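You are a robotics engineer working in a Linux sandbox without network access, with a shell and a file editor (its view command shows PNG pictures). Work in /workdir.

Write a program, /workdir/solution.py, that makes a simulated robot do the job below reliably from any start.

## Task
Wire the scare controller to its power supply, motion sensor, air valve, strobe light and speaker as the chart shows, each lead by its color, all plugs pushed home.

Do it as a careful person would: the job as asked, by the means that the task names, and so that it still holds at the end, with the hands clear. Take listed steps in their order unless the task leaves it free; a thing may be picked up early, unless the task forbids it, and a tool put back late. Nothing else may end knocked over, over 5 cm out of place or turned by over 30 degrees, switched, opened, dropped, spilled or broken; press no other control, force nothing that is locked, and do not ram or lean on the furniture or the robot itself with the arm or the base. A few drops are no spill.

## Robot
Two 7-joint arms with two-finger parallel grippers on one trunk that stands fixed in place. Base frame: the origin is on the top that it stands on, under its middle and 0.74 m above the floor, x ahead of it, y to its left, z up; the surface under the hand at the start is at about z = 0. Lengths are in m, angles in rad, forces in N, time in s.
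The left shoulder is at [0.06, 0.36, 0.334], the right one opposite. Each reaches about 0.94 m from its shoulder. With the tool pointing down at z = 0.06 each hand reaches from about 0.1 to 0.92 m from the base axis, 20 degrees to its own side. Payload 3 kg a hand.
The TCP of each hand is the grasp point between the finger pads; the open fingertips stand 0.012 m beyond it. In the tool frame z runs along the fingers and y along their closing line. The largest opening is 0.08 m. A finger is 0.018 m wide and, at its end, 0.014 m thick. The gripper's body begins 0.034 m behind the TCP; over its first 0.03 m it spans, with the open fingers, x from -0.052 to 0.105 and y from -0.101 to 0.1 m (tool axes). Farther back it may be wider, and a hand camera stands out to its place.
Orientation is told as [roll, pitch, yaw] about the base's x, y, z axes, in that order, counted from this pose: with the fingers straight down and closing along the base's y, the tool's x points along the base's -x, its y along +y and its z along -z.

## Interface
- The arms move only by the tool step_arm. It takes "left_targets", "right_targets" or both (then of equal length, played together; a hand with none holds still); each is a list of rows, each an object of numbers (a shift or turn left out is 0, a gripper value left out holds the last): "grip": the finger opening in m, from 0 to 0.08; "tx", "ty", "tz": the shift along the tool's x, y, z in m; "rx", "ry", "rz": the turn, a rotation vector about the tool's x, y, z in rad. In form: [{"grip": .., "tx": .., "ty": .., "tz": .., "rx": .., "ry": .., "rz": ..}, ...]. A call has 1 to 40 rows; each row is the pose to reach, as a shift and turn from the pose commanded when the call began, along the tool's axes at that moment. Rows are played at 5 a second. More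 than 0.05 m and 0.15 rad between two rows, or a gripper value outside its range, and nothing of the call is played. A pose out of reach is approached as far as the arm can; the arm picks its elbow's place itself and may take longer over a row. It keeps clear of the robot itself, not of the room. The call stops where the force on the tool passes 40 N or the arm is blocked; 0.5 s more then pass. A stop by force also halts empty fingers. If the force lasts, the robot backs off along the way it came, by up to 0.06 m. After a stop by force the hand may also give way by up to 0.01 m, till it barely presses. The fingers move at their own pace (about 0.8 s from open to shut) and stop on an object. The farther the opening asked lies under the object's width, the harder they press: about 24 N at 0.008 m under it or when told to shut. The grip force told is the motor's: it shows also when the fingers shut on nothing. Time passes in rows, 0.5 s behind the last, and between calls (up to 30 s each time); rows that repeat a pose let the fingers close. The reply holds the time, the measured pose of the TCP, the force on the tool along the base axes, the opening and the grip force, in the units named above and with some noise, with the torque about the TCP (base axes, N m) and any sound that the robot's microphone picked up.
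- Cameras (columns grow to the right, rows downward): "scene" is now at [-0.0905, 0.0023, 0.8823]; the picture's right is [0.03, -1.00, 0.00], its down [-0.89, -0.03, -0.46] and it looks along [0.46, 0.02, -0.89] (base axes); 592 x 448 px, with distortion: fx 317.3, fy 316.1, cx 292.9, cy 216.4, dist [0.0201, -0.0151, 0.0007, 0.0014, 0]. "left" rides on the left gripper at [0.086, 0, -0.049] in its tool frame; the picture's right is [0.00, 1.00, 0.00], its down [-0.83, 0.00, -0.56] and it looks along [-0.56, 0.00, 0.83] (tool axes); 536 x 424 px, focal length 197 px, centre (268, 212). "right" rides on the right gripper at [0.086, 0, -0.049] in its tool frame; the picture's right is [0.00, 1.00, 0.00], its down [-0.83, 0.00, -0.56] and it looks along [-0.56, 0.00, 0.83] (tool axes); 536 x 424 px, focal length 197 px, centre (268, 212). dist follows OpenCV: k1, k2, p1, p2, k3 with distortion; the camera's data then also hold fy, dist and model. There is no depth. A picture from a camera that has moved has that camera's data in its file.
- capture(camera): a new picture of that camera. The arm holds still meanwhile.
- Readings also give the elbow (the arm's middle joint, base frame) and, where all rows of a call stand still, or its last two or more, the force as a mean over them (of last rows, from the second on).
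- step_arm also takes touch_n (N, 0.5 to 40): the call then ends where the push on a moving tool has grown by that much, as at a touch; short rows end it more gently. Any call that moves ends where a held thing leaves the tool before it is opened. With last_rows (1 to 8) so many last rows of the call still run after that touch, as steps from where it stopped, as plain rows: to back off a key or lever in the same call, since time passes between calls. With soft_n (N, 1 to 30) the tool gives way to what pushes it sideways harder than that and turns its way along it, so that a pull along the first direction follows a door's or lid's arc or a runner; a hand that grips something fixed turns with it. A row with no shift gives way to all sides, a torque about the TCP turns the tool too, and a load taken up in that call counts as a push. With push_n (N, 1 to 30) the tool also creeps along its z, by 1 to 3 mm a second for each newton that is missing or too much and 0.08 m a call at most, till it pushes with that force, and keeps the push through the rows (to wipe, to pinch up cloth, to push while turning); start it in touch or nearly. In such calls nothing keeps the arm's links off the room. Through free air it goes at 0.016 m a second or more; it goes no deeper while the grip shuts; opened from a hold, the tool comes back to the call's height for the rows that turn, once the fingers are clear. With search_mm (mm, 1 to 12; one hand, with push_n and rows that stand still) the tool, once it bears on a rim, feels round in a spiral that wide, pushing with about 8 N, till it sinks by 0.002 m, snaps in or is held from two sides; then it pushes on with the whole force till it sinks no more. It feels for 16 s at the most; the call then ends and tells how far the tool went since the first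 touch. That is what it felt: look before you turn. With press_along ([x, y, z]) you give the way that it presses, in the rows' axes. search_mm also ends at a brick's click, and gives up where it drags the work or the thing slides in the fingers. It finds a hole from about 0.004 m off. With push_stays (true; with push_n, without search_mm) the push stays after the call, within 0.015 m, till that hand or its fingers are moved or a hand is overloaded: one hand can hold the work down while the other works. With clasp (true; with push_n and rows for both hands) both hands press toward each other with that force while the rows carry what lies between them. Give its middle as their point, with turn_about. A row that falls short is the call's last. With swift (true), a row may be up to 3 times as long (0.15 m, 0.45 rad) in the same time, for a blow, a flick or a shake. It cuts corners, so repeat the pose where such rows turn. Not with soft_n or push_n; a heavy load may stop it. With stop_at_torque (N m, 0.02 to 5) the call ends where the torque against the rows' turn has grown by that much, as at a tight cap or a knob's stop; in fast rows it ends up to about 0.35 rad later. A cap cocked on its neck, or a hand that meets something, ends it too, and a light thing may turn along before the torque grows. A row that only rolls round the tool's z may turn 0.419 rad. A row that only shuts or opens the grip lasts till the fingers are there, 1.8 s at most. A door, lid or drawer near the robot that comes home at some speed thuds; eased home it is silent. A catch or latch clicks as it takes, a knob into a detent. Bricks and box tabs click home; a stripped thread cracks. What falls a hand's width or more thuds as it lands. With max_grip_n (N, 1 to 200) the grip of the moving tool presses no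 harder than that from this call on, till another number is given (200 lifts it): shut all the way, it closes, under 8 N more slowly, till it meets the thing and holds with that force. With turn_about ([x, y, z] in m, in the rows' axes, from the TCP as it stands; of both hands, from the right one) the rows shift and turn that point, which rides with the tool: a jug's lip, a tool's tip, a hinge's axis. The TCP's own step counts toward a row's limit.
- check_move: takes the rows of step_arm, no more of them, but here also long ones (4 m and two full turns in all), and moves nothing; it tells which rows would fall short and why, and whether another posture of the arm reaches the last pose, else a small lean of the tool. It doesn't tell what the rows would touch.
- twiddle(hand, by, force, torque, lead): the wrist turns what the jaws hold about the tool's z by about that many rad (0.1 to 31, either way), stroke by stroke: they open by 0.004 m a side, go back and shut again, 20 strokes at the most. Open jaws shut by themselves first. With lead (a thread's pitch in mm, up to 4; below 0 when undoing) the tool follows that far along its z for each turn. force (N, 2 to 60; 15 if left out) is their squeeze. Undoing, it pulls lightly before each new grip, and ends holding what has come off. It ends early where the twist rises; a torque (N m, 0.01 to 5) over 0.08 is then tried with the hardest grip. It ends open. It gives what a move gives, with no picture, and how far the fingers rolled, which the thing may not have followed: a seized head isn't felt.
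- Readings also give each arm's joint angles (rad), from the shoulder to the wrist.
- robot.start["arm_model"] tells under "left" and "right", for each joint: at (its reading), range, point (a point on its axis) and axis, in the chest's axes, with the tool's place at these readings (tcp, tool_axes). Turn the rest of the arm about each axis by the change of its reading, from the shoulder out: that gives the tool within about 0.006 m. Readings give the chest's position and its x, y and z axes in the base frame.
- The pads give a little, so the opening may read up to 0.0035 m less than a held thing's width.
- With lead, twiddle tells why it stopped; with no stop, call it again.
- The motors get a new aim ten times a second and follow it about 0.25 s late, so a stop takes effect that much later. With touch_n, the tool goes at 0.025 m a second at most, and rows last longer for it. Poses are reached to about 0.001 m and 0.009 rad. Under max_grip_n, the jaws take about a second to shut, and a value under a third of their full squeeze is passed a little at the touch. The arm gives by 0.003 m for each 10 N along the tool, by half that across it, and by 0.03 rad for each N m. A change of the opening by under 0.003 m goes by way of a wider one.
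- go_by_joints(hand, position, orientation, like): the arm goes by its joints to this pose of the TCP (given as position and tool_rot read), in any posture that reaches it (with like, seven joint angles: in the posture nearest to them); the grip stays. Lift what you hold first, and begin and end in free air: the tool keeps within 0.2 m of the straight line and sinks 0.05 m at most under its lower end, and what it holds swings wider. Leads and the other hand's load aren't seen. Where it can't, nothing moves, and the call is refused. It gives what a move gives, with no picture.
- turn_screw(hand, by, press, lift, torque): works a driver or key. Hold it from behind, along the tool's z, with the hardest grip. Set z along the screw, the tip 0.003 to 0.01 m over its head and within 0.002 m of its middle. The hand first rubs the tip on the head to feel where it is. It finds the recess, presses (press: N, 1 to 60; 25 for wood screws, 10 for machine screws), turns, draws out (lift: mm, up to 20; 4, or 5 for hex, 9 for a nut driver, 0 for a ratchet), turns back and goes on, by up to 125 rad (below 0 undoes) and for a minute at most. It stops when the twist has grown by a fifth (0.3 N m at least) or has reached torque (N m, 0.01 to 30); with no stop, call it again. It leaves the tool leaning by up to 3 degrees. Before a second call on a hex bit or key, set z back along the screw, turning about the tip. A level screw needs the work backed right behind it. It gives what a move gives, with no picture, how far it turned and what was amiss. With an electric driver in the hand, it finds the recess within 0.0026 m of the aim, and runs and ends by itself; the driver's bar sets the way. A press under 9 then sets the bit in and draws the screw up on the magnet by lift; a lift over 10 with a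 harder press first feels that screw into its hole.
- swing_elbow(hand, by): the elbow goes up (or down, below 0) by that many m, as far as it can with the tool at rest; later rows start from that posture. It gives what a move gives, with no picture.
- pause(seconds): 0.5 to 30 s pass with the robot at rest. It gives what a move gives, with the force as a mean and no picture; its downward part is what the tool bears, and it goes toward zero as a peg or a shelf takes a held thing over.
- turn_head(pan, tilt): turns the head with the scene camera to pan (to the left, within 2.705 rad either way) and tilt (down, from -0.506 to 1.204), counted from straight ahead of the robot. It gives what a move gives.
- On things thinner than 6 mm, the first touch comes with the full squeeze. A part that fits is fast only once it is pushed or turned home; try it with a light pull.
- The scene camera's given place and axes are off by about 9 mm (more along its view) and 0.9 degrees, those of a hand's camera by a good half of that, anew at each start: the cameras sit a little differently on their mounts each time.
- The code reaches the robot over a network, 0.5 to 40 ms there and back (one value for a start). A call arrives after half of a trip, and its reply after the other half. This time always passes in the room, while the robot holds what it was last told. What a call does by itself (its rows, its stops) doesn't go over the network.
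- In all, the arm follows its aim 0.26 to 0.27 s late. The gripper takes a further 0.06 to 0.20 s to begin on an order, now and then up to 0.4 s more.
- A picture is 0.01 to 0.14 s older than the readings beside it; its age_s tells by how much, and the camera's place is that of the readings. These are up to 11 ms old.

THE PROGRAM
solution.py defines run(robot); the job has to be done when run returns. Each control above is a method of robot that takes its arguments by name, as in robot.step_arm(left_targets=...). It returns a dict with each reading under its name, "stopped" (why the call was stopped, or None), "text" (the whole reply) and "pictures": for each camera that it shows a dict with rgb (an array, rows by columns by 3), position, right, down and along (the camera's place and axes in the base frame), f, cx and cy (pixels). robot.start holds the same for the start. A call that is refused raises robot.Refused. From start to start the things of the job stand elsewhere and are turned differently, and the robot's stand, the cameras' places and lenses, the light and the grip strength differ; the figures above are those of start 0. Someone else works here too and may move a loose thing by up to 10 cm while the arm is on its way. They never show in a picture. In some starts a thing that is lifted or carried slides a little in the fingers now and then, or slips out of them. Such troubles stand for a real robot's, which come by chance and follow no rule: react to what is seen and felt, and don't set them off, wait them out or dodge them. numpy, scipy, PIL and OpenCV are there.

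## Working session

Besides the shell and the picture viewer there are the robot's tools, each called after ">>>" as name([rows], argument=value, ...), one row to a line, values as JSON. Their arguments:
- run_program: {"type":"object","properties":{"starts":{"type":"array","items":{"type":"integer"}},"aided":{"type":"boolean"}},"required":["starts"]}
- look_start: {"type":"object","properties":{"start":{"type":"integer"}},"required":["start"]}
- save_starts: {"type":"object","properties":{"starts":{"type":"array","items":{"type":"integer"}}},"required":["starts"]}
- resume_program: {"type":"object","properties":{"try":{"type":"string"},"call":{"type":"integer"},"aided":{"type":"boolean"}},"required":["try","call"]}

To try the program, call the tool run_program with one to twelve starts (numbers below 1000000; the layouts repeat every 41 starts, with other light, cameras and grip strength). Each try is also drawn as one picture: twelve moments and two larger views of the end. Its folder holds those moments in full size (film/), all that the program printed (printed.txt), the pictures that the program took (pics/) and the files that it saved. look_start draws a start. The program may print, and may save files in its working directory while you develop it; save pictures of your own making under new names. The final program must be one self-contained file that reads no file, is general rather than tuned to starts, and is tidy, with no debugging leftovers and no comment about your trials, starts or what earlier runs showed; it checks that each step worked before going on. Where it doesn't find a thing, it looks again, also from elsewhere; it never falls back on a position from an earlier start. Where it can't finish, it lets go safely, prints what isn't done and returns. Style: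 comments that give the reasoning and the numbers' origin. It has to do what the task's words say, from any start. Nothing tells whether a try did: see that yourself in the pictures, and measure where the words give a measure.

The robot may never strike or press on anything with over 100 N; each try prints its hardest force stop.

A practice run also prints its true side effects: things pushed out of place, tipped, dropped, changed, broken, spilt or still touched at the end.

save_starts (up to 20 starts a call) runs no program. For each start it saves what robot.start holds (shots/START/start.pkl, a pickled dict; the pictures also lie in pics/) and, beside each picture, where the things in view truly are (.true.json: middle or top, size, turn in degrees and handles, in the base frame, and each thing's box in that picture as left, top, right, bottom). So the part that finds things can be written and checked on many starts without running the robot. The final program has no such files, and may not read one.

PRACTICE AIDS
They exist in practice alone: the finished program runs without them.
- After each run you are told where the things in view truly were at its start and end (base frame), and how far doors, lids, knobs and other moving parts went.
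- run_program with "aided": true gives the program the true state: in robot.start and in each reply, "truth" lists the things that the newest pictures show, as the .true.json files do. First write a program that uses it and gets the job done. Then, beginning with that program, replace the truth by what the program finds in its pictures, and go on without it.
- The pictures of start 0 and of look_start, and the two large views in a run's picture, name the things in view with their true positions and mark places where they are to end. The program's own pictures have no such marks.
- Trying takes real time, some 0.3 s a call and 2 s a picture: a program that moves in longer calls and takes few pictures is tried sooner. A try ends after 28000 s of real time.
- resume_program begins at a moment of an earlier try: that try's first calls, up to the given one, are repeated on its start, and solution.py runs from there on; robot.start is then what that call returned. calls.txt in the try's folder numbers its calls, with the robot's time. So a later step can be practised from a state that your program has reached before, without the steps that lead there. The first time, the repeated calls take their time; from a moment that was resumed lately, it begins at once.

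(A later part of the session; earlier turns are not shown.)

```bash
cd /workdir && sed -n 1330,1880p solution.py
```

```text
class Job:
    def __init__(self, robot):
        self.robot, self.reading = robot, robot.start
        self.hands = [Hand(self, "left", 1), Hand(self, "right", -1)]
        self.hand = None                 # the one at work; the other waits up at its side
        self.board = self.wiring = self.ways = None
        self.colour = None               # of the lead that is being dealt with
        self.taken_at = None             # the pose in which the held lead was picked up
        self.awkward = []                # the kinds of grasp that went wrong, and where
        self.tried = set()               # the sockets to which a plug has been brought,
        self.filled = set()              # those in which it sits,
        self.felt = set()                # those checked by touch since a lead was last moved,
        self.caught = set()              # and those whose plug is known to lie under a lead
        self.mishaps = collections.Counter()
        # For each socket, the grasps that have failed on its plug where that lies now.
        self.failures = collections.defaultdict(collections.Counter)

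    # ---- getting about
    def over_board(self, x, y, z, yaw=0.0, lean=0.0):
        return make_pose(self.board.to_base([x, y, z]), self.board.yaw + yaw, lean)

    def park(self, hand):
        if hand.pose[1] * hand.side < 0.0:
            hand.travel(make_pose([0.42, 0.06 * hand.side, 0.30]))
        hand.travel(make_pose([0.50, 0.33 * hand.side, 0.55]))

    def use(self, hand):
        """Only one arm at a time is over the bench, mostly on the other's side: there it has
        room to lean and turn, while close to its own base it has not."""
        if hand is not self.hand:
            if self.hand:
                self.park(self.hand)
            self.hand = hand
            hand.travel(make_pose([0.42, 0.06 * hand.side, 0.30]))

    def look_from(self, pose, hold=2):
        self.hand.try_move(pose, grip=0.08, hold=hold)
        return self.hand.look()

    # ---- learning the place
    def find_board(self):
        for hand in self.hands:
            self.park(hand)
        bench = patch_of(np.arange(0.15, 0.32, 0.004), np.arange(-0.2, 0.2, 0.004))
        reply = self.robot.start
        for pan in (None, 0.0, 0.4, -0.4):
            if pan is not None:
                self.reading = self.robot.turn_head(pan=pan, tilt=1.05)
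                reply = self.robot.capture(camera="scene")
            picture = reply["pictures"]["scene"]
            self.board = rough_board(View(picture, gains=white_balance(picture, bench)))
            if self.board:
                return
        raise Trouble("the controller is not in sight")

    def sight_board(self, earlier, nudge):
        """Measure the board and this hand's camera mount on the empty sockets; gives the
        sightings.  A mount's shift shows only when the hand turns, hence the slanted views."""
        side, sightings = -self.hand.side, []
        for x, y, *rest in ((-0.05, 0.0, 0.15, 0.0, 0.2),
                            (-0.03, 0.04 * side, 0.115, -0.7 * side, 0.35),
                            (-0.10, 0.0, 0.11, 0.0, -0.2),
                            (-0.03, -0.04 * side, 0.115, 0.7 * side, 0.35),
                            (-0.04, 0.21 * side - 0.03, 0.11, 0.0, 0.3)):
            view = self.look_from(self.over_board(x - abs(nudge), y + nudge, *rest), hold=3)
            if not sightings:
                self.board = rough_board(view) or self.board
            sockets = sight_sockets(view, self.board, rough=not sightings)
            if len(sockets) >= 3:
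                sightings.append((self.hand.name, view.picture, sockets))
                self.board, mounts = adjust(self.board, earlier + sightings)
                for hand in self.hands:
                    hand.mount = mounts[hand.name]
            elif not sightings:
                break                    # the other views are too low for a rough board
        return sightings

    def calibrate(self):
        sightings = []
        for hand in self.hands:
            hand.elbow_room = self.board.from_base(shoulder(hand.side))[1] > WALL_Y + 0.4
            self.use(hand)
            for nudge in (0.0, 0.015, -0.015, 0.03):
                hand.mount, hand.gains = np.zeros(6), None
                fresh = self.sight_board(sightings, nudge)
                if len(fresh) >= 4:
                    break
                hand.rise()
            else:
                raise Trouble("too few sockets were seen to measure the board")
            sightings += fresh
            self.read_wiring()
        if self.wiring is None:
            raise Trouble("the chart could not be read")
        self.ways = {socket: ways_to_socket(self.board, socket, self.hands)
                     for socket in ALL_SOCKETS}

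    def read_wiring(self):
        for x, y in ((0.0, 0.0), (0.02, -0.04), (0.02, 0.04), (-0.03, 0.0)):
            if self.wiring is None:
                view = self.look_from(self.over_board(x, y, 0.24, 0.0, 0.7), 0)
                self.wiring = read_chart(view, self.board)

    def colour_of(self, socket):
        return next(colour for colour, sockets in self.wiring.items() if socket in sockets)

    def survey(self):
        """Two views from 0.3 m straight above cover the bench; a vain look shifts the next."""
        nudge = 0.03 * np.sin(2.0 * self.mishaps["look"])
        poses = [self.over_board(-0.03 - abs(nudge), y + nudge, HIGH_Z, 0.0, DOWNWARD)
                 for y in (0.13, -0.22)]
        for pose in poses:
            pose[1] = self.hand.side * max(self.hand.side * pose[1], -0.22)      # within reach
        poses.sort(key=lambda pose: abs(pose[1] - self.hand.pose[1]))
        self.hand.travel(poses[0])
        return [self.look_from(pose) for pose in poses]

    def look_down_on(self, point, first):
        """A view from some 0.2 m straight above the point, by the first hand if it gets there;
        None if neither does."""
        hands = sorted(self.hands, key=lambda hand: hand is not first)
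        for hand, turn, lean in itertools.product(hands, (0.0, 0.8, 1.6), (DOWNWARD, -0.3, 0.0)):
            pose = make_pose(point, -hand.side * turn, lean)
            pose = at_height(shifted(pose, -tool_axes(pose) @ CAMERA), 0.14)
            if (hand.reaches(pose, 0.015) and not hand.strain(pose)
                    and Obstacles(self.board).gap(pose, 0.08) > 0.01):
                self.use(hand)
                return self.look_from(pose)
        return None

    # ---- choosing
    def loose_ends(self, bench, colour):
        """(plug, socket) for the lead's free ends: the left plug goes to the left socket."""
        sockets = [socket for socket in self.wiring[colour] if socket not in self.filled]
        plugs = bench.plugs[colour][:len(sockets)]
        if len(plugs) < len(sockets):
            # A plug is hidden.  It is taken to lie where its cable goes out of sight.
            if plugs:
                start = plugs[0].place([-0.025, 0.0, 0.0])
            elif len(sockets) == 1:
                mate = sum(self.wiring[colour]) - sockets[0]
                start = self.board.entry(mate)
            else:
                start = self.board.to_base(GRID.reshape(-1, 3)[bench.maps[colour].argmax()])
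            course = bench.trace(colour, start)
            if len(course) < 20:
                return []
            dx, dy, _ = course[-1] - course[-10]
            end = Plug(colour, course[-1], turn_z(np.arctan2(dy, dx)))
            plugs = plugs + [end.changed([0.025, 0, 0, 0, 0, 0])]
        return list(zip(sorted(plugs, key=lambda plug: -plug.centre[1]), sockets))

    def fate_of_mate(self, mate, step):
        """What speaks against dealing with this end first, given the planner of the other.

        Past a bend of 0.1 m, the stiff cable pushes the other plug away, perhaps to where the
        hands can hardly take it.  Next to the board it would be pushed askew, so from there it
        is fetched beforehand.  From under a lead it is drawn more easily while this end is free.
        """
        plug = mate.plug
        before, after = (np.linalg.norm(plug.centre - end)
                         for end in (step.plug.centre, self.board.entry(step.socket)))
        pushed = before - after - 0.10
        cost = 3.0 * max(pushed, 0.0) + 1.5 * (abs(plug.place([pushed, 0.0, 0.0])[1]) > 0.36)
        if step.place is None:
            cost += max(3.0 * (self.board.depth(plug.centre) < 0.06),
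                        3.8 * (mate.pinned_at is not None))
        return cost

    def overhung(self, points, colour, depth, margin=0.0):
        """Whether this lead would hang over the points, up to this depth, once it is plugged
        in: it leaves each socket straight ahead, and then bends toward the other."""
        x, y, _ = self.board.from_base(points).T
        inward = [(y - SOCKET_Y[socket]) * way for socket, way in zip(self.wiring[colour], (-1, 1))
                  if socket not in self.filled]
        return (-x < depth) & np.any(abs(np.array(inward) - 0.012) < 0.052 + margin, axis=0)

    def make_room(self, bench, ends):
        """A step that fetches another lead's plug from where the present lead will hang, or
        None.  So near the board, the fingers could hardly get at it afterwards, least of all
        before the controller, which five leads leave side by side.  This comes before any move
        of the present lead, which thus stays on top."""
        for colour in ends:
            for plug, socket in ends[colour] if colour != self.colour else ():
                tries = self.mishaps[socket, "moved"] + sum(self.failures[socket].values())
                depth = 0.15 if abs(self.board.from_base(plug.centre)[1]) < 0.11 else 0.115
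                if plug.match and tries < 3 and self.overhung(plug.centre, self.colour, depth):
                    step = Planner(self, bench, plug, socket, self.colour).lay_elsewhere()
                    if step and step.cost < 3.0:
                        return step
        return None

    def choose(self, bench):
        ends = {colour: self.loose_ends(bench, colour) for colour, sockets in self.wiring.items()
                if not self.filled.issuperset(sockets)}

        courses = {colour: bench.course(*(plug for plug, _ in pair))
                   for colour, pair in ends.items() if len(pair) == 2}

        # One lead is finished before the next, unless it keeps giving trouble: taken by turns,
        # they would get braided.  So would a lead that is lifted from under a loose one.  Of
        # the others, the one nearest the board goes first, while no plugs stand out above it.
        def urgency(colour):
            above = [other for other in courses if colour in courses and other != colour
                     and bench.lies_over(courses[other], courses[colour])]
            depths = [self.board.depth(plug.centre) for plug, _ in ends[colour]]
            return (self.mishaps[colour] // 7, self.filled.isdisjoint(self.wiring[colour]),
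                    len(above), colour != self.colour, min(depths, default=1.0))

        for colour in sorted(ends, key=urgency):
            steps = []
            planners = [Planner(self, bench, plug, socket) for plug, socket in ends[colour]]
            for planner in planners:
                step = planner.best_step()
                if step:
                    step.cost += sum(self.fate_of_mate(mate, step)
                                     for mate in planners if mate is not planner)
                    steps.append(step)
            if steps:
                self.colour = colour
                return self.make_room(bench, ends) or min(steps, key=lambda step: step.cost)
        return None

    def plan(self, views):
        """The next step, or None.  Once leads hang in the air, only a view from straight above
        shows what lies under them, so the choice is thought over again with such views."""
        for looks in range(4):
            bench = Bench(views, self.board)
            step = self.choose(bench)
            if step:
                things = [(step.plug, 0.15), (step.thing, 0.3)] if self.filled else []
            else:
                things = [(plug, 0.15) for colour in HUES
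                          for plug, _ in self.loose_ends(bench, colour)]
            unsure = [thing.centre for thing, most in things
                      if min(view.slant(thing.centre) for view in views) > most]
            if not unsure or looks == 3:
                break
            view = self.look_down_on(unsure[0], step.grasp.hand if step else self.hand)
            if view is None:
                break
            views = views + [view]
        return step

    # ---- handling
    def aim(self, step, views):
        """The thing to be taken, as the close views show it."""
        thing = step.thing
        if step.grasp.kind == CABLE:
            patch = patch_of(np.linspace(-0.012, 0.012, 13), np.linspace(-0.008, 0.008, 33))
            own = views[-1].sample(views[-1].shares[thing.colour], thing.place(patch))
            if (own.max(axis=1) > 0.5).mean() < 0.5:
                raise Trouble("the cable is not where it was")
            along, across, _ = patch.reshape(-1, 3).T
            slope, aside = np.polyfit(along, across, 1, w=own.ravel())
            return thing.changed([0.0, aside, 0.0, 0.0, 0.0, np.clip(slope, -0.1, 0.1)])
        # One view can't tell height from distance; two, from different heights, can.
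        spread = (0.003, 0.003, 0.002, 0.2, 0.1, 0.1) if len(views) > 1 else LYING
        guess = Plug(thing.colour, [*thing.centre[:2], 0.0075], turn_z(thing.yaw))
        plug = fit_plug(views, guess, spread)
        if plug.match < 0.6 or np.linalg.norm(plug.centre - thing.centre) > 0.012:
            raise Trouble("the plug is not where it was")
        plug.centre[2] = max(plug.centre[2], PLUG_HALF_WIDTH)
        return plug

    @staticmethod
    def way_up(step, pose):
        """Drawing back along the cable while lifting the plug keeps it slack."""
        return [shifted(pose, [0.0, 0.0, 0.02]),
                at_height(shifted(pose, -0.015 * step.thing.axes[:, 0]), CARRY_Z)]

    def check_reach(self, step):
        """Ask the robot itself whether the arm can make the whole step."""
        hand, pose = self.hand, step.grasp.pose(step.thing, step.yaw)
        route = [shifted(pose, [0.0, 0.0, 0.09]), pose]
        if step.place is None:
            held = in_tool_axes(step.thing, pose)
            route += [*self.way_up(step, pose), self.inspection_pose(step.socket)] + [
                socket_pose(self.board, step.socket, held, gap, step.roll)
                for gap in (STAND_OFF, -0.003)]
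        else:
            route += [step.place, at_height(step.place, CARRY_Z)]
        # Its rows are rotation vectors, which can't tell turns of more than half a circle.
        yaws = np.array(route)[:, 3]
        if max(abs(yaws - hand.pose[3])) > 2.5:
            midway = at_height(route[0], 0.15)
            midway[3] = (min(yaws) + max(yaws)) / 2
            hand.try_move(midway)
        if not hand.can_follow(*route):
            self.failures[step.socket][step.grasp.kind, hand] += 1
            raise Trouble("the arm can't make that move")

    def take(self, step):
        """Come straight down on the thing, looking twice, and shut.  Gives it in tool axes."""
        hand, grasp, thing = self.hand, step.grasp, step.thing
        pose = grasp.pose(thing, step.yaw)
        views, route = [], [at_height(pose, 0.13)]
        for height in (0.09, 0.032):
            hand.move(*route, shifted(pose, [0.0, 0.0, height]), grip=grasp.opening, hold=2)
            views.append(hand.look())
            thing = self.aim(step, views)
            pose, route = grasp.pose(thing, step.yaw), []
        hand.move(shifted(pose, [0.0, 0.0, 0.017]))
        # A cable or a plug's ends give the fingers only 3 or 4 mm to hold: these go by touch.
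        deeper = 0.002 if grasp.kind in (ALONG, CABLE) else 0.0
        above = hand.lower(shifted(pose, [0.0, 0.0, -deeper]), 3.0) - deeper
        least, most = HELD_WIDTH[grasp.kind]
        if grasp.kind == CABLE and 0.0025 < above < 0.005:
            # A finger stands on another cable; this one may lie high enough all the same.
            hand.move(shifted(hand.pose, [0.0, 0.0, 0.0005]))
        elif above > min(0.003, 0.0065 - grasp.low):
            raise Trouble("a finger landed on something")
        if grasp.kind == CABLE and np.linalg.norm(thing.centre - step.plug.centre) < 0.04:
            most = 0.016                 # the sleeve will do as well
        self.felt.clear()
        if grasp.kind == CABLE:
            hand.grip(0.0)
        else:
            hand.close_on_plug()
        held = in_tool_axes(thing, hand.pose)
        # Turning between the pads, a plug may wedge against the board: the hand gives way.
        force = hand.read("ft_force")
        if np.linalg.norm(force[:2]) > SNAG_N:
            hand.try_move(shifted(hand.pose, 0.001 * np.r_[np.clip(force[:2], -15, 15), 2.0]))
        if not least < hand.width < most:
            raise Trouble(f"the fingers shut to {hand.width:.4f} m")
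        self.taken_at = hand.pose
        return held

    def try_carry(self, step, *waypoints, **options):
        """Move with the lead in hand, slowly enough to stop when it snags on another; tells
        whether it got through.  A lead that keeps snagging is in the end drawn a little harder,
        even if that loosens a plug, which is then pressed home again."""
        limit = SNAG_N + np.clip(2.0 * self.mishaps[step.socket, "snag"] - 2.0, 0.0, 6.0)
        if self.hand.try_move(*waypoints, step=0.02, touch_n=float(limit), **options):
            return True
        if "force on the tool" not in (self.reading["stopped"] or ""):
            raise Trouble(self.reading["stopped"] or "a pose is out of reach")
        return False

    def carry(self, step, *waypoints, **options):
        if not self.try_carry(step, *waypoints, **options):
            self.caught.add(step.socket)
            self.mishaps[step.socket, "snag"] += 1
            raise Trouble("it snagged on something")

    def lay_down(self, step):
        hand, lift = self.hand, step.grasp.lift
        self.mishaps[step.socket, "moved"] += 1
        self.caught.discard(step.socket)
        if step.grasp.kind != CABLE:
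            self.carry(step, shifted(hand.pose, lift), shifted(step.place, lift))
        elif not self.try_carry(step, shifted(hand.pose, lift), shifted(step.place, lift)):
            # Going low, the fingers may have run into a lead that hangs: they step over it.
            height = hand.pose[2] + 0.03
            back = shifted(hand.pose, 0.1 * (self.taken_at - hand.pose)[:3] * [1, 1, 0])
            hand.move(back)
            self.carry(step, at_height(back, height), at_height(step.place, height))
        hand.try_move(shifted(step.place, [0.0, 0.0, 0.014]), step=0.02, touch_n=2 * SNAG_N)
        hand.lower(shifted(step.place, [0.0, 0.0, 0.001]))
        hand.grip(step.grasp.opening)
        self.failures[step.socket].clear()

    def inspection_pose(self, socket, attempt=0):
        """In front of the socket, tipped so that the held plug shows against the bench.  What
        lies there may blur its outline, so each further attempt has another background."""
        y = SOCKET_Y[socket] - 0.035 * attempt * np.copysign(1.0, SOCKET_Y[socket] + 0.01)
        pose = self.over_board(-0.11 - 0.015 * attempt, y, CARRY_Z, 0.0, -0.5)
        for _ in range(30):
            if self.hand.reaches(pose, 0.005):
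                break
            pose[1] -= 0.01 * np.sign(pose[1])
        return pose

    def inspect(self, step, held):
        """How the plug sits between the fingers now (to 0.8 mm and a degree), in tool axes."""
        view, pose = self.hand.look(), self.hand.pose
        axes = tool_axes(pose)
        # The pads centre and square the plug; it can only slide and tip between them.
        tip = np.arctan2(held.axes[2, 0], -held.axes[0, 0])
        square = Rotation.from_euler("y", tip).as_matrix() @ DOWN
        guess = Plug(held.colour, pose[:3] + axes @ (held.centre * [1, 0, 1]), axes @ square)
        plug = fit_plug([view], guess, (0.002, 0.0005, 0.003, 0.2, 0.12, 0.02), held=True)
        if plug.covered > 0.12:
            self.caught.add(step.socket)
            raise Trouble("another lead hangs over the plug")
        return in_tool_axes(plug if plug.match > 0.75 else guess, pose)

    def heard_snap(self):
        return any("snap" in sounds for sounds in self.reading["text"].split("heard:")[1:])

    def push(self, step, held):
        """Push the held plug into the socket; tells whether it was heard to snap in."""
        hand = self.hand

        def at(gap):
            return socket_pose(self.board, step.socket, held, gap, step.roll, tilt)

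        # The hand leans as the plug has tipped in it; a socket forgives up to 0.08 rad.
        for tilt in (0.0, 0.04, -0.04, 0.08, -0.08):
            if -0.15 < at(0.0)[4] < 0.55 and Obstacles(self.board).gap(at(0.0), 0.024) > 0.0:
                break
        else:
            raise Trouble("the plug has tipped too far in the fingers")
        # The joints stop a little beyond their aim, so the hand ends 1 mm off, each time in the
        # same way if it goes on in the same direction: it closes in along the pin, in stages.
        self.carry(step, at_height(at(0.04), 0.09), at(0.04))
        hand.move(at(0.03))
        hand.move(at(STAND_OFF))
        self.tried.add(step.socket)
        # The first touch is light: a firm push on the rim would tip the plug in the fingers.
        hand.try_move(at(-0.002), step=0.002, touch_n=5.0)
        if not hand.holding:
            raise Trouble("the plug has slipped from the fingers")
        snapped = self.heard_snap()
        hand.press(heading(self.board.yaw), HOME_N, **({} if snapped else {"search_mm": 6.0}))
        if snapped or self.heard_snap():
            return True
        hand.try_move(shifted(hand.pose, -0.016 * heading(self.board.yaw)), step=0.005)
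        return False

    def plug_in(self, step, held):
        hand, route = self.hand, self.way_up(step, self.hand.pose)
        for attempt in range(3):
            self.carry(step, *route, self.inspection_pose(step.socket, attempt), hold=1)
            held = self.inspect(step, held)
            if self.push(step, held):
                self.filled.add(step.socket)
                self.caught.discard(step.socket)
                self.failures[step.socket].clear()
                hand.withdraw(0.026)
                return
            if not hand.holding:
                break
            route = [at_height(hand.pose, CARRY_Z)]
        raise Trouble("the plug did not go in")

    def press_home(self, socket):
        """Feel for the plug in this socket and push it home: a tug on a lead can draw a plug
        out by a few millimetres, without a sound and hardly to be seen."""
        ways = self.ways[socket]
        hand, lean = min(ways, key=lambda way: ways[way][1] + abs(way[1] - LEAN)
                         + 0.1 * (way[0] is not self.hand))
        retries = min(self.mishaps[socket, "press"], 2)
        self.mishaps[socket, "press"] += 1
        self.use(hand)
        # Held 5 mm farther back than for plugging in, it has room to be pushed by 10 mm.  If a
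        # cable is in the fingers' way, they next come down closer together and farther back.
        opening, back = 0.028 - 0.003 * retries, 0.005 + 0.006 * retries
        pose = socket_pose(self.board, socket, well_held(lean), back, ways[hand, lean][0])
        hand.move(at_height(pose, CARRY_Z), shifted(pose, [0.0, 0.0, 0.018]), grip=opening)
        if hand.lower(pose) > 0.004:
            raise Trouble("a finger landed on something")
        hand.grip(PLUG_GRIP)
        self.filled.discard(socket)
        if 0.011 < hand.width < 0.020:                       # up to its width across corners
            self.filled.add(socket)
            hand.press(heading(self.board.yaw), HOME_N)
        self.felt.add(socket)
        del self.mishaps[socket, "press"]
        hand.withdraw(opening)

    def let_go(self):
        """Put a lead that is still held back where it lay, open, and lift the hand clear."""
        hand, spot, self.taken_at = self.hand, self.taken_at, None
        if hand.holding and spot is not None:
            above = shifted(spot, [0.0, 0.0, 0.014])
            at_socket = (hand.pose[2] > 0.04 and self.board.depth(hand.pose[:3]) < 0.07
                         and np.linalg.norm((hand.pose - spot)[:2]) > 0.02)
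            height = CARRY_Z if at_socket else max(hand.pose[2], above[2])
            hand.try_move(at_height(hand.pose, height), at_height(spot, height), above,
                          step=0.02, touch_n=3 * SNAG_N)
            hand.lower(at_height(hand.pose, spot[2] + 0.001))
        if hand.holding or hand.width < 0.01:
            hand.grip(min(hand.width + 0.008, 0.08))
        hand.rise()

    def carry_out(self, step):
        try:
            self.use(step.grasp.hand)
            self.check_reach(step)
            held = self.take(step)
            if step.place is None:
                self.plug_in(step, held)
            else:
                self.lay_down(step)
        except (Trouble, self.robot.Refused) as trouble:
            print(f"Once more for the {step.plug.colour} lead: {trouble}")
            self.failures[step.socket][step.grasp.kind] += 1
            self.mishaps[step.plug.colour] += 1
            self.awkward.append((step.grasp.kind, step.thing.centre))

    def work(self):
        """One look at the bench and what follows from it; tells whether anything is left to do."""
        views = self.survey()
        doubtful = [socket for socket in self.tried - self.felt if self.mishaps[socket, "doubt"] < 3
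                    and shows_seated(views, self.board, socket, self.colour_of(socket))
                    != (socket in self.filled)]
        self.mishaps.update((socket, "doubt") for socket in doubtful)
        if not doubtful and self.filled != ALL_SOCKETS and self.mishaps["look"] < 10:
            step = self.plan(views)
            if step:
                self.carry_out(step)
            else:
                self.mishaps["look"] += 1
                self.use(self.hands[self.hand.side > 0])     # the other camera may see better
            return True
        # Each hand begins at the far end, so that the other is needed only for the last few.
        sockets = doubtful or [s for s in self.filled - self.felt if self.mishaps[s, "press"] < 3]
        sockets.sort(reverse=self.hand.side > 0)
        for socket in sockets:
            self.press_home(socket)
        return bool(sockets)

    def wire(self):
        for _ in range(80):              # an easy bench takes about 20 rounds
            try:
                if not self.work():
                    return
            except (Trouble, self.robot.Refused) as trouble:
                print(f"Looking again: {trouble}")
            except (ValueError, cv2.error) as error:         # a fit had too little to go on
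                print(f"Looking again, from elsewhere: {error}")
                self.mishaps["look"] += 1
            self.let_go()


def run(robot):
    job = Job(robot)
    try:
        job.find_board()
        job.calibrate()
        job.wire()
    except (Trouble, robot.Refused) as trouble:
        print(f"Stopped: {trouble}")
    try:
        if job.hand:
            job.let_go()
            job.park(job.hand)
    except (Trouble, robot.Refused) as trouble:
        print(f"The arm could not be parked: {trouble}")
    if job.wiring is None:
        print("Not done: no lead has been plugged in.")
        return
    for socket in sorted(ALL_SOCKETS - (job.filled & job.felt)):
        state = "has not been pressed home" if socket in job.filled else "is not plugged in"
        print(f"Not done: the {job.colour_of(socket)} plug for socket {socket + 1} "
              f"from the left {state}.")
    if job.filled & job.felt == ALL_SOCKETS:
        print("All ten plugs sit where the chart shows them, and each was pressed home.")
```

>>> run_program(starts=[241,242,243,244,245,400,401,402,403,404,405,406], aided=false)

```text
start 241: the program ran to its end; ended at 1151 s after 586 calls; force stops 0; side effects: none; picture: runs/044_start241/film.png
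truly, at the start (base frame, m): yellow lead middle [0.362, 0.042, 0.003]; yellow plug middle [0.365, 0.282, 0.007], turned 179.0 degrees; yellow plug middle [0.356, -0.198, 0.007], turned -1.0 degrees; black lead middle [0.226, -0.061, 0.003]; black plug middle [0.193, 0.174, 0.007], turned 8.0 degrees; black plug middle [0.258, -0.297, 0.007], turned -172.0 degrees; green lead middle [0.283, 0.066, 0.003]; green plug middle [0.322, 0.338, 0.007], turned 171.0 degrees; green plug middle [0.213, -0.199, 0.007], turned -73.0 degrees; blue lead middle [0.38, -0.078, 0.003]; blue plug middle [0.407, 0.158, 0.007], turned 173.0 degrees; blue plug middle [0.352, -0.315, 0.007], turned -6.0 degrees; red lead middle [0.273, 0.018, 0.004]; red plug middle [0.239, 0.251, 0.007], turned -1.0 degrees; red plug middle [0.313, -0.214, 0.007], turned 0.0 degrees; short spider leg middle [0.443, 0.507, 0.055], turned 0.0 degrees
truly, at the end (base frame, m): yellow lead middle [0.313, 0.21, 0.019]; yellow plug middle [0.438, 0.265, 0.042], turned -52.0 degrees; yellow plug middle [0.438, 0.183, 0.042], turned -110.0 degrees; black lead middle [0.321, 0.249, 0.02]; black plug middle [0.436, 0.365, 0.042], turned -38.0 degrees; black plug middle [0.436, 0.139, 0.042], turned 130.0 degrees; green lead middle [0.328, -0.09, 0.021]; green plug middle [0.438, 0.095, 0.042], turned 31.0 degrees; green plug middle [0.438, -0.275, 0.042], turned -166.0 degrees; blue lead middle [0.321, -0.059, 0.018]; blue plug middle [0.436, 0.051, 0.042], turned -68.0 degrees; blue plug middle [0.436, -0.168, 0.042], turned -162.0 degrees; red lead middle [0.312, -0.04, 0.019]; red plug middle [0.436, 0.007, 0.042], turned -41.0 degrees; red plug middle [0.436, -0.075, 0.042], turned -149.0 degrees
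Once more for the yellow lead: stopped in row 10 (right hand): the held thing left the tool; the commanded pose is now the measured one
All ten plugs sit where the chart shows them, and each was pressed home.

start 242: the program ran to its end; ended at 1417 s after 717 calls; force stops 2, the hardest at 40 N; side effects: none; picture: runs/044_start242/film.png
truly, at the start (base frame, m): yellow lead middle [0.413, 0.091, 0.003]; yellow plug middle [0.415, 0.331, 0.007], turned 179.0 degrees; yellow plug middle [0.391, -0.147, 0.007], turned -53.0 degrees; black lead middle [0.185, -0.159, 0.003]; black plug middle [0.151, 0.076, 0.007], turned 8.0 degrees; black plug middle [0.218, -0.395, 0.007], turned -172.0 degrees; green lead middle [0.289, -0.057, 0.003]; green plug middle [0.243, 0.213, 0.007], turned 1.0 degrees; green plug middle [0.345, -0.326, 0.007], turned 11.0 degrees; blue lead middle [0.279, -0.047, 0.004]; blue plug middle [0.309, 0.186, 0.007], turned -178.0 degrees; blue plug middle [0.267, -0.28, 0.007], turned 11.0 degrees; red lead middle [0.408, -0.061, 0.003]; red plug middle [0.396, 0.177, 0.007], turned 1.0 degrees; red plug middle [0.423, -0.299, 0.007], turned 5.0 degrees; wiring chart middle [0.67, -0.107, 0.133], turned -92.0 degrees
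truly, at the end (base frame, m): yellow lead middle [0.318, 0.087, 0.021]; yellow plug middle [0.438, 0.165, 0.042], turned -35.0 degrees; yellow plug middle [0.438, 0.083, 0.042], turned -147.0 degrees; black lead middle [0.321, 0.15, 0.021]; black plug middle [0.436, 0.265, 0.042], turned -77.0 degrees; black plug middle [0.436, 0.039, 0.042], turned -116.0 degrees; green lead middle [0.331, -0.188, 0.015]; green plug middle [0.438, -0.005, 0.042], turned -59.0 degrees; green plug middle [0.438, -0.375, 0.042], turned 94.0 degrees; blue lead middle [0.324, -0.162, 0.017]; blue plug middle [0.436, -0.049, 0.042], turned 53.0 degrees; blue plug middle [0.436, -0.268, 0.042], turned -86.0 degrees; red lead middle [0.317, -0.151, 0.018]; red plug middle [0.436, -0.093, 0.042], turned 77.0 degrees; red plug middle [0.436, -0.175, 0.042], turned 76.0 degrees
Once more for the red lead: it snagged on something
Once more for the red lead: the fingers shut to 0.0000 m
All ten plugs sit where the chart shows them, and each was pressed home.

start 243: the program ran to its end; ended at 1140 s after 601 calls; force stops 0; side effects: none; picture: runs/044_start243/film.png
truly, at the start (base frame, m): yellow lead middle [0.334, 0.033, 0.003]; yellow plug middle [0.318, 0.272, 0.007], turned 5.0 degrees; yellow plug middle [0.349, -0.207, 0.007], turned 5.0 degrees; black lead middle [0.195, -0.011, 0.003]; black plug middle [0.178, 0.226, 0.007], turned 4.0 degrees; black plug middle [0.211, -0.248, 0.007], turned -176.0 degrees; green lead middle [0.271, -0.023, 0.003]; green plug middle [0.279, 0.251, 0.007], turned -2.0 degrees; green plug middle [0.26, -0.298, 0.007], turned 178.0 degrees; blue lead middle [0.393, -0.014, 0.003]; blue plug middle [0.396, 0.224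, 0.007], turned 179.0 degrees; blue plug middle [0.388, -0.252, 0.007], turned -56.0 degrees; red lead middle [0.37, -0.115, 0.003]; red plug middle [0.321, 0.118, 0.007], turned 12.0 degrees; red plug middle [0.417, -0.348, 0.007], turned 12.0 degrees; wiring chart middle [0.682, 0.03, 0.133], turned -88.0 degrees
truly, at the end (base frame, m): yellow lead middle [0.313, 0.161, 0.018]; yellow plug middle [0.438, 0.215, 0.042], turned -97.0 degrees; yellow plug middle [0.438, 0.133, 0.042], turned -146.0 degrees; black lead middle [0.321, 0.201, 0.021]; black plug middle [0.436, 0.315, 0.042], turned -172.0 degrees; black plug middle [0.436, 0.089, 0.042], turned -84.0 degrees; green lead middle [0.327, -0.139, 0.023]; green plug middle [0.438, 0.045, 0.042], turned 0.0 degrees; green plug middle [0.438, -0.325, 0.042], turned -115.0 degrees; blue lead middle [0.324, -0.094, 0.02]; blue plug middle [0.436, 0.001, 0.042], turned 88.0 degrees; blue plug middle [0.436, -0.218, 0.042], turned -96.0 degrees; red lead middle [0.323, -0.077, 0.022]; red plug middle [0.436, -0.043, 0.042], turned 20.0 degrees; red plug middle [0.436, -0.125, 0.042], turned -63.0 degrees
Once more for the yellow lead: it snagged on something
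All ten plugs sit where the chart shows them, and each was pressed home.

start 244: the program ran to its end; ended at 1067 s after 549 calls; force stops 0; side effects: none; picture: runs/044_start244/film.png
truly, at the start (base frame, m): yellow lead middle [0.412, 0.129, 0.003]; yellow plug middle [0.395, 0.368, 0.007], turned -177.0 degrees; yellow plug middle [0.427, -0.111, 0.007], turned 4.0 degrees; black lead middle [0.196, -0.021, 0.003]; black plug middle [0.219, 0.216, 0.007], turned -5.0 degrees; black plug middle [0.172, -0.258, 0.007], turned 174.0 degrees; green lead middle [0.3, 0.102, 0.003]; green plug middle [0.322, 0.37, 0.007], turned -171.0 degrees; green plug middle [0.275, -0.169, 0.007], turned -6.0 degrees; blue lead middle [0.392, -0.11, 0.003]; blue plug middle [0.39, 0.128, 0.007], turned -180.0 degrees; blue plug middle [0.393, -0.347, 0.007], turned 1.0 degrees; red lead middle [0.299, 0.022, 0.004]; red plug middle [0.25, 0.252, 0.007], turned 22.0 degrees; red plug middle [0.307, -0.215, 0.007], turned 179.0 degrees; wiring chart middle [0.671, -0.012, 0.133], turned -88.0 degrees
truly, at the end (base frame, m): yellow lead middle [0.315, 0.151, 0.018]; yellow plug middle [0.438, 0.215, 0.042], turned 79.0 degrees; yellow plug middle [0.438, 0.133, 0.042], turned -107.0 degrees; black lead middle [0.321, 0.201, 0.02]; black plug middle [0.436, 0.315, 0.042], turned -19.0 degrees; black plug middle [0.436, 0.089, 0.042], turned -138.0 degrees; green lead middle [0.33, -0.14, 0.017]; green plug middle [0.438, 0.045, 0.042], turned -86.0 degrees; green plug middle [0.438, -0.325, 0.042], turned -93.0 degrees; blue lead middle [0.338, -0.078, 0.016]; blue plug middle [0.436, 0.001, 0.042], turned 78.0 degrees; blue plug middle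 [0.435, -0.218, 0.041], turned 91.0 degrees; red lead middle [0.312, -0.078, 0.018]; red plug middle [0.436, -0.043, 0.042], turned -45.0 degrees; red plug middle [0.436, -0.125, 0.042], turned -94.0 degrees
All ten plugs sit where the chart shows them, and each was pressed home.

start 245: the program ran to its end; ended at 1205 s after 634 calls; force stops 0; side effects: none; picture: runs/044_start245/film.png
truly, at the start (base frame, m): yellow lead middle [0.386, 0.03, 0.004]; yellow plug middle [0.393, 0.264, 0.007], turned -15.0 degrees; yellow plug middle [0.429, -0.202, 0.007], turned -173.0 degrees; black lead middle [0.213, -0.065, 0.003]; black plug middle [0.237, 0.172, 0.007], turned -5.0 degrees; black plug middle [0.188, -0.301, 0.007], turned 174.0 degrees; green lead middle [0.276, 0.06, 0.004]; green plug middle [0.304, 0.329, 0.007], turned -2.0 degrees; green plug middle [0.29, -0.209, 0.007], turned -157.0 degrees; blue lead middle [0.41, -0.029, 0.006]; blue plug middle [0.412, 0.2, 0.008], turned -55.0 degrees; blue plug middle [0.398, -0.263, 0.007], turned -173.0 degrees; red lead middle [0.287, -0.08, 0.004]; red plug middle [0.314, 0.154, 0.007], turned -4.0 degrees; red plug middle [0.27, -0.315, 0.007], turned -5.0 degrees; wiring chart middle [0.676, -0.041, 0.133], turned -88.0 degrees
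truly, at the end (base frame, m): yellow lead middle [0.331, 0.124, 0.018]; yellow plug middle [0.438, 0.215, 0.042], turned -84.0 degrees; yellow plug middle [0.438, 0.133, 0.042], turned 136.0 degrees; black lead middle [0.321, 0.202, 0.02]; black plug middle [0.436, 0.315, 0.042], turned -74.0 degrees; black plug middle [0.436, 0.089, 0.042], turned -99.0 degrees; green lead middle [0.334, -0.126, 0.018]; green plug middle [0.438, 0.045, 0.042], turned -82.0 degrees; green plug middle [0.438, -0.325, 0.042], turned -94.0 degrees; blue lead middle [0.334, -0.114, 0.016]; blue plug middle [0.436, 0.001, 0.042], turned 85.0 degrees; blue plug middle [0.436, -0.218, 0.042], turned -103.0 degrees; red lead middle [0.353, -0.143, 0.023]; red plug middle [0.436, -0.043, 0.042], turned 90.0 degrees; red plug middle [0.436, -0.125, 0.042], turned 90.0 degrees
Once more for the blue lead: it snagged on something
Once more for the red lead: the arm can't make that move
All ten plugs sit where the chart shows them, and each was pressed home.

start 400: the program ran to its end; ended at 1110 s after 572 calls; force stops 0; side effects: none; picture: runs/044_start400/film.png
truly, at the start (base frame, m): yellow lead middle [0.418, 0.097, 0.003]; yellow plug middle [0.412, 0.337, 0.007], turned 1.0 degrees; yellow plug middle [0.423, -0.143, 0.007], turned 2.0 degrees; black lead middle [0.206, -0.168, 0.003]; black plug middle [0.187, 0.069, 0.007], turned 5.0 degrees; green lead middle [0.281, -0.001, 0.003]; green plug middle [0.274, 0.273, 0.007], turned 1.0 degrees; green plug middle [0.286, -0.276, 0.007], turned -179.0 degrees; blue lead middle [0.39, -0.16, 0.004]; blue plug middle [0.379, 0.073, 0.007], turned -166.0 degrees; blue plug middle [0.411, -0.392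, 0.007], turned -160.0 degrees; red lead middle [0.366, -0.006, 0.003]; red plug middle [0.316, 0.225, 0.007], turned 12.0 degrees; red plug middle [0.42, -0.235, 0.007], turned 5.0 degrees; wiring chart middle [0.67, -0.075, 0.133], turned -92.0 degrees; short spider leg middle [0.443, 0.407, 0.055], turned 0.0 degrees
truly, at the end (base frame, m): yellow lead middle [0.312, 0.115, 0.019]; yellow plug middle [0.438, 0.165, 0.042], turned -9.0 degrees; yellow plug middle [0.438, 0.083, 0.042], turned 96.0 degrees; black lead middle [0.321, 0.151, 0.022]; black plug middle [0.436, 0.265, 0.042], turned -101.0 degrees; black plug middle [0.436, 0.039, 0.042], turned -89.0 degrees; green lead middle [0.328, -0.19, 0.021]; green plug middle [0.438, -0.005, 0.042], turned 92.0 degrees; green plug middle [0.438, -0.375, 0.042], turned 86.0 degrees; blue lead middle [0.321, -0.158, 0.019]; blue plug middle [0.436, -0.049, 0.042], turned -99.0 degrees; blue plug middle [0.436, -0.268, 0.042], turned -82.0 degrees; red lead middle [0.322, -0.099, 0.019]; red plug middle [0.436, -0.093, 0.042], turned -91.0 degrees; red plug middle [0.436, -0.175, 0.042], turned -136.0 degrees
All ten plugs sit where the chart shows them, and each was pressed home.

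start 401: the program ran to its end; ended at 1405 s after 718 calls; force stops 0; side effects: none; picture: runs/044_start401/film.png
truly, at the start (base frame, m): yellow lead middle [0.373, 0.07, 0.003]; yellow plug middle [0.37, 0.308, 0.007], turned 177.0 degrees; yellow plug middle [0.427, -0.16, 0.007], turned -157.0 degrees; black lead middle [0.239, 0.015, 0.004]; black plug middle [0.314, 0.237, 0.007], turned -13.0 degrees; black plug middle [0.212, -0.212, 0.007], turned -168.0 degrees; green lead middle [0.268, -0.049, 0.003]; green plug middle [0.256, 0.223, 0.007], turned -9.0 degrees; green plug middle [0.27, -0.323, 0.007], turned -178.0 degrees; blue lead middle [0.415, -0.002, 0.003]; blue plug middle [0.425, 0.236, 0.007], turned 177.0 degrees; blue plug middle [0.405, -0.239, 0.007], turned -2.0 degrees; red lead middle [0.335, -0.114, 0.003]; red plug middle [0.311, 0.122, 0.007], turned 6.0 degrees; red plug middle [0.358, -0.351, 0.007], turned 6.0 degrees; short spider leg middle [0.443, 0.457, 0.055], turned 0.0 degrees
truly, at the end (base frame, m): yellow lead middle [0.315, 0.157, 0.019]; yellow plug middle [0.438, 0.215, 0.042], turned -67.0 degrees; yellow plug middle [0.438, 0.133, 0.042], turned 133.0 degrees; black lead middle [0.32, 0.203, 0.024]; black plug middle [0.436, 0.315, 0.042], turned -90.0 degrees; black plug middle [0.436, 0.089, 0.042], turned 114.0 degrees; green lead middle [0.328, -0.14, 0.02]; green plug middle [0.438, 0.045, 0.042], turned -29.0 degrees; green plug middle [0.438, -0.325, 0.042], turned -109.0 degrees; blue lead middle [0.379, -0.091, 0.034]; blue plug middle [0.436, -0.218, 0.042], turned -90.0 degrees; blue plug middle [0.436, 0.001, 0.042], turned -91.0 degrees; red lead middle [0.323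, -0.123, 0.018]; red plug middle [0.436, -0.043, 0.042], turned -90.0 degrees; red plug middle [0.436, -0.125, 0.042], turned -157.0 degrees
Once more for the blue lead: a finger landed on something
All ten plugs sit where the chart shows them, and each was pressed home.

start 402: the program ran to its end; ended at 1121 s after 578 calls; force stops 0; side effects: none; picture: runs/044_start402/film.png
truly, at the start (base frame, m): yellow lead middle [0.366, 0.02, 0.003]; yellow plug middle [0.368, 0.26, 0.007], turned 179.0 degrees; yellow plug middle [0.364, -0.22, 0.007], turned 0.0 degrees; black lead middle [0.314, -0.306, 0.003]; black plug middle [0.326, -0.069, 0.007], turned -3.0 degrees; black plug middle [0.3, -0.544, 0.007], turned 177.0 degrees; green lead middle [0.321, -0.078, 0.003]; green plug middle [0.281, 0.194, 0.007], turned 8.0 degrees; green plug middle [0.359, -0.35, 0.007], turned -172.0 degrees; blue lead middle [0.398, -0.236, 0.003]; blue plug middle [0.377, 0.001, 0.007], turned -179.0 degrees; blue plug middle [0.423, -0.472, 0.007], turned 7.0 degrees; red lead middle [0.264, -0.07, 0.003]; red plug middle [0.234, 0.166, 0.007], turned 7.0 degrees; red plug middle [0.292, -0.306, 0.007], turned 7.0 degrees; wiring chart middle [0.678, -0.087, 0.133], turned -93.0 degrees
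truly, at the end (base frame, m): yellow lead middle [0.347, 0.013, 0.019]; yellow plug middle [0.438, 0.115, 0.042], turned -2.0 degrees; yellow plug middle [0.438, 0.033, 0.042], turned 129.0 degrees; black lead middle [0.321, 0.101, 0.019]; black plug middle [0.436, 0.215, 0.042], turned -66.0 degrees; black plug middle [0.436, -0.011, 0.042], turned 173.0 degrees; green lead middle [0.345, -0.216, 0.021]; green plug middle [0.438, -0.055, 0.042], turned -78.0 degrees; green plug middle [0.438, -0.425, 0.042], turned 95.0 degrees; blue lead middle [0.336, -0.182, 0.015]; blue plug middle [0.436, -0.099, 0.042], turned -53.0 degrees; blue plug middle [0.436, -0.318, 0.042], turned -101.0 degrees; red lead middle [0.311, -0.189, 0.018]; red plug middle [0.435, -0.143, 0.041], turned -41.0 degrees; red plug middle [0.436, -0.225, 0.042], turned -148.0 degrees
Once more for the yellow lead: a finger landed on something
All ten plugs sit where the chart shows them, and each was pressed home.

start 403: the program ran to its end; ended at 1370 s after 713 calls; force stops 0; side effects: none; picture: runs/044_start403/film.png
truly, at the start (base frame, m): yellow lead middle [0.355, 0.043, 0.003]; yellow plug middle [0.365, 0.282, 0.007], turned 177.0 degrees; yellow plug middle [0.343, -0.197, 0.007], turned -2.0 degrees; black lead middle [0.168, -0.024, 0.003]; black plug middle [0.148, 0.212, 0.007], turned 5.0 degrees; black plug middle [0.186, -0.262, 0.007], turned -176.0 degrees; green lead middle [0.242, -0.034, 0.003]; green plug middle [0.242, 0.241, 0.007], turned 0.0 degrees; green plug middle [0.239, -0.309, 0.007], turned 180.0 degrees; blue lead middle [0.386, -0.113, 0.003]; blue plug middle [0.419, 0.122, 0.007], turned 170.0 degrees; blue plug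 middle [0.354, -0.349, 0.007], turned -7.0 degrees; red lead middle [0.407, -0.189, 0.003]; red plug middle [0.385, 0.04, 0.007], turned -154.0 degrees; red plug middle [0.38, -0.423, 0.007], turned 177.0 degrees; short spider leg middle [0.443, 0.457, 0.055], turned 0.0 degrees
truly, at the end (base frame, m): yellow lead middle [0.312, 0.163, 0.018]; yellow plug middle [0.438, 0.215, 0.042], turned -61.0 degrees; yellow plug middle [0.438, 0.133, 0.042], turned 117.0 degrees; black lead middle [0.321, 0.199, 0.022]; black plug middle [0.436, 0.315, 0.042], turned -70.0 degrees; black plug middle [0.436, 0.089, 0.042], turned 162.0 degrees; green lead middle [0.33, -0.139, 0.016]; green plug middle [0.438, 0.045, 0.042], turned 24.0 degrees; green plug middle [0.438, -0.325, 0.042], turned -138.0 degrees; blue lead middle [0.363, -0.134, 0.017]; blue plug middle [0.436, 0.001, 0.042], turned 0.0 degrees; blue plug middle [0.436, -0.218, 0.042], turned -98.0 degrees; red lead middle [0.341, -0.116, 0.021]; red plug middle [0.436, -0.043, 0.042], turned 91.0 degrees; red plug middle [0.436, -0.125, 0.042], turned 112.0 degrees
Once more for the yellow lead: a finger landed on something
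Once more for the black lead: the arm can't make that move
All ten plugs sit where the chart shows them, and each was pressed home.

start 404: the program ran to its end; ended at 1261 s after 658 calls; force stops 0; side effects: none; picture: runs/044_start404/film.png
truly, at the start (base frame, m): yellow lead middle [0.392, 0.083, 0.004]; yellow plug middle [0.367, 0.321, 0.007], turned -173.0 degrees; yellow plug middle [0.418, -0.155, 0.007], turned 5.0 degrees; black lead middle [0.233, -0.051, 0.003]; black plug middle [0.24, 0.187, 0.007], turned -2.0 degrees; black plug middle [0.224, -0.288, 0.007], turned 178.0 degrees; green lead middle [0.332, 0.064, 0.003]; green plug middle [0.327, 0.339, 0.007], turned 1.0 degrees; green plug middle [0.329, -0.211, 0.007], turned 178.0 degrees; blue lead middle [0.387, 0.016, 0.003]; blue plug middle [0.408, 0.242, 0.007], turned -166.0 degrees; blue plug middle [0.372, -0.212, 0.007], turned -166.0 degrees; red lead middle [0.343, -0.126, 0.003]; red plug middle [0.366, 0.111, 0.007], turned -6.0 degrees; red plug middle [0.323, -0.363, 0.007], turned -4.0 degrees; wiring chart middle [0.68, 0.0, 0.133], turned -90.0 degrees
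truly, at the end (base frame, m): yellow lead middle [0.312, 0.157, 0.019]; yellow plug middle [0.438, 0.215, 0.042], turned 42.0 degrees; yellow plug middle [0.438, 0.133, 0.042], turned -101.0 degrees; black lead middle [0.321, 0.201, 0.02]; black plug middle [0.436, 0.315, 0.042], turned -80.0 degrees; black plug middle [0.436, 0.089, 0.042], turned -62.0 degrees; green lead middle [0.328, -0.139, 0.021]; green plug middle [0.438, 0.045, 0.042], turned -79.0 degrees; green plug middle [0.438, -0.325, 0.042], turned 130.0 degrees; blue lead middle [0.324, -0.121, 0.017]; blue plug middle [0.436, 0.001, 0.042], turned -79.0 degrees; blue plug middle [0.435, -0.218, 0.041], turned -89.0 degrees; red lead middle [0.354, -0.125, 0.021]; red plug middle [0.436, -0.043, 0.042], turned 90.0 degrees; red plug middle [0.436, -0.125, 0.042], turned -86.0 degrees
Once more for the green lead: the arm can't make that move
Once more for the green lead: a finger landed on something
All ten plugs sit where the chart shows them, and each was pressed home.

start 405: the program ran to its end; ended at 1105 s after 564 calls; force stops 0; side effects: none; picture: runs/044_start405/film.png
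truly, at the start (base frame, m): yellow lead middle [0.362, 0.042, 0.003]; yellow plug middle [0.365, 0.282, 0.007], turned 179.0 degrees; yellow plug middle [0.356, -0.198, 0.007], turned -1.0 degrees; black lead middle [0.226, -0.061, 0.003]; black plug middle [0.193, 0.174, 0.007], turned 8.0 degrees; black plug middle [0.258, -0.297, 0.007], turned -172.0 degrees; green lead middle [0.283, 0.066, 0.003]; green plug middle [0.322, 0.338, 0.007], turned 171.0 degrees; green plug middle [0.213, -0.199, 0.007], turned -73.0 degrees; blue lead middle [0.38, -0.078, 0.003]; blue plug middle [0.407, 0.158, 0.007], turned 173.0 degrees; blue plug middle [0.352, -0.315, 0.007], turned -6.0 degrees; red lead middle [0.273, 0.018, 0.004]; red plug middle [0.239, 0.251, 0.007], turned -1.0 degrees; red plug middle [0.313, -0.214, 0.007], turned 0.0 degrees; wiring chart middle [0.686, 0.131, 0.133], turned -89.0 degrees
truly, at the end (base frame, m): yellow lead middle [0.314, 0.205, 0.019]; yellow plug middle [0.438, 0.265, 0.042], turned 91.0 degrees; yellow plug middle [0.438, 0.183, 0.042], turned -158.0 degrees; black lead middle [0.321, 0.248, 0.02]; black plug middle [0.436, 0.365, 0.042], turned -43.0 degrees; black plug middle [0.436, 0.139, 0.042], turned -149.0 degrees; green lead middle [0.328, -0.089, 0.021]; green plug middle [0.438, 0.095, 0.042], turned 27.0 degrees; green plug middle [0.438, -0.275, 0.042], turned -101.0 degrees; blue lead middle [0.321, -0.059, 0.018]; blue plug middle [0.436, 0.051, 0.042], turned -87.0 degrees; blue plug middle [0.436, -0.168, 0.042], turned -133.0 degrees; red lead middle [0.312, -0.046, 0.019]; red plug middle [0.436, 0.007, 0.042], turned -79.0 degrees; red plug middle [0.436, -0.075, 0.042], turned -143.0 degrees
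All ten plugs sit where the chart shows them, and each was pressed home.

start 406: the program ran to its end; ended at 1208 s after 628 calls; force stops 0; side effects: none; picture: runs/044_start406/film.png
truly, at the start (base frame, m): yellow lead middle [0.413, 0.091, 0.003]; yellow plug middle [0.415, 0.331, 0.007], turned 179.0 degrees; yellow plug middle [0.391, -0.147, 0.007], turned -53.0 degrees; black lead middle [0.185, -0.159, 0.003]; black plug middle [0.151, 0.076, 0.007], turned 8.0 degrees; green lead middle [0.289, -0.057, 0.003]; green plug middle [0.243, 0.213, 0.007], turned 1.0 degrees; green plug middle [0.345, -0.326, 0.007], turned 11.0 degrees; blue lead middle [0.279, -0.047, 0.004]; blue plug middle [0.309, 0.186, 0.007], turned -178.0 degrees; blue plug middle [0.267, -0.28, 0.007], turned 11.0 degrees; red lead middle [0.408, -0.061, 0.003]; red plug middle [0.396, 0.177, 0.007], turned 1.0 degrees; red plug middle [0.423, -0.299, 0.007], turned 5.0 degrees; wiring chart middle [0.67, -0.107, 0.133], turned -92.0 degrees; short spider leg middle [0.443, 0.407, 0.055], turned 0.0 degrees
truly, at the end (base frame, m): yellow lead middle [0.323, 0.08, 0.021]; yellow plug middle [0.438, 0.165, 0.042], turned -20.0 degrees; yellow plug middle [0.438, 0.083, 0.042], turned -163.0 degrees; black lead middle [0.321, 0.149, 0.021]; black plug middle [0.436, 0.265, 0.042], turned 73.0 degrees; black plug middle [0.436, 0.039, 0.042], turned 26.0 degrees; green lead middle [0.333, -0.191, 0.013]; green plug middle [0.438, -0.005, 0.042], turned -64.0 degrees; green plug middle [0.438, -0.375, 0.042], turned 93.0 degrees; blue lead middle [0.32, -0.156, 0.021]; blue plug middle [0.436, -0.049, 0.042], turned -91.0 degrees; blue plug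 middle [0.436, -0.268, 0.042], turned 71.0 degrees; red lead middle [0.312, -0.143, 0.018]; red plug middle [0.436, -0.093, 0.042], turned -76.0 degrees; red plug middle [0.436, -0.175, 0.042], turned 92.0 degrees
Once more for the blue lead: it snagged on something
All ten plugs sit where the chart shows them, and each was pressed home.
```

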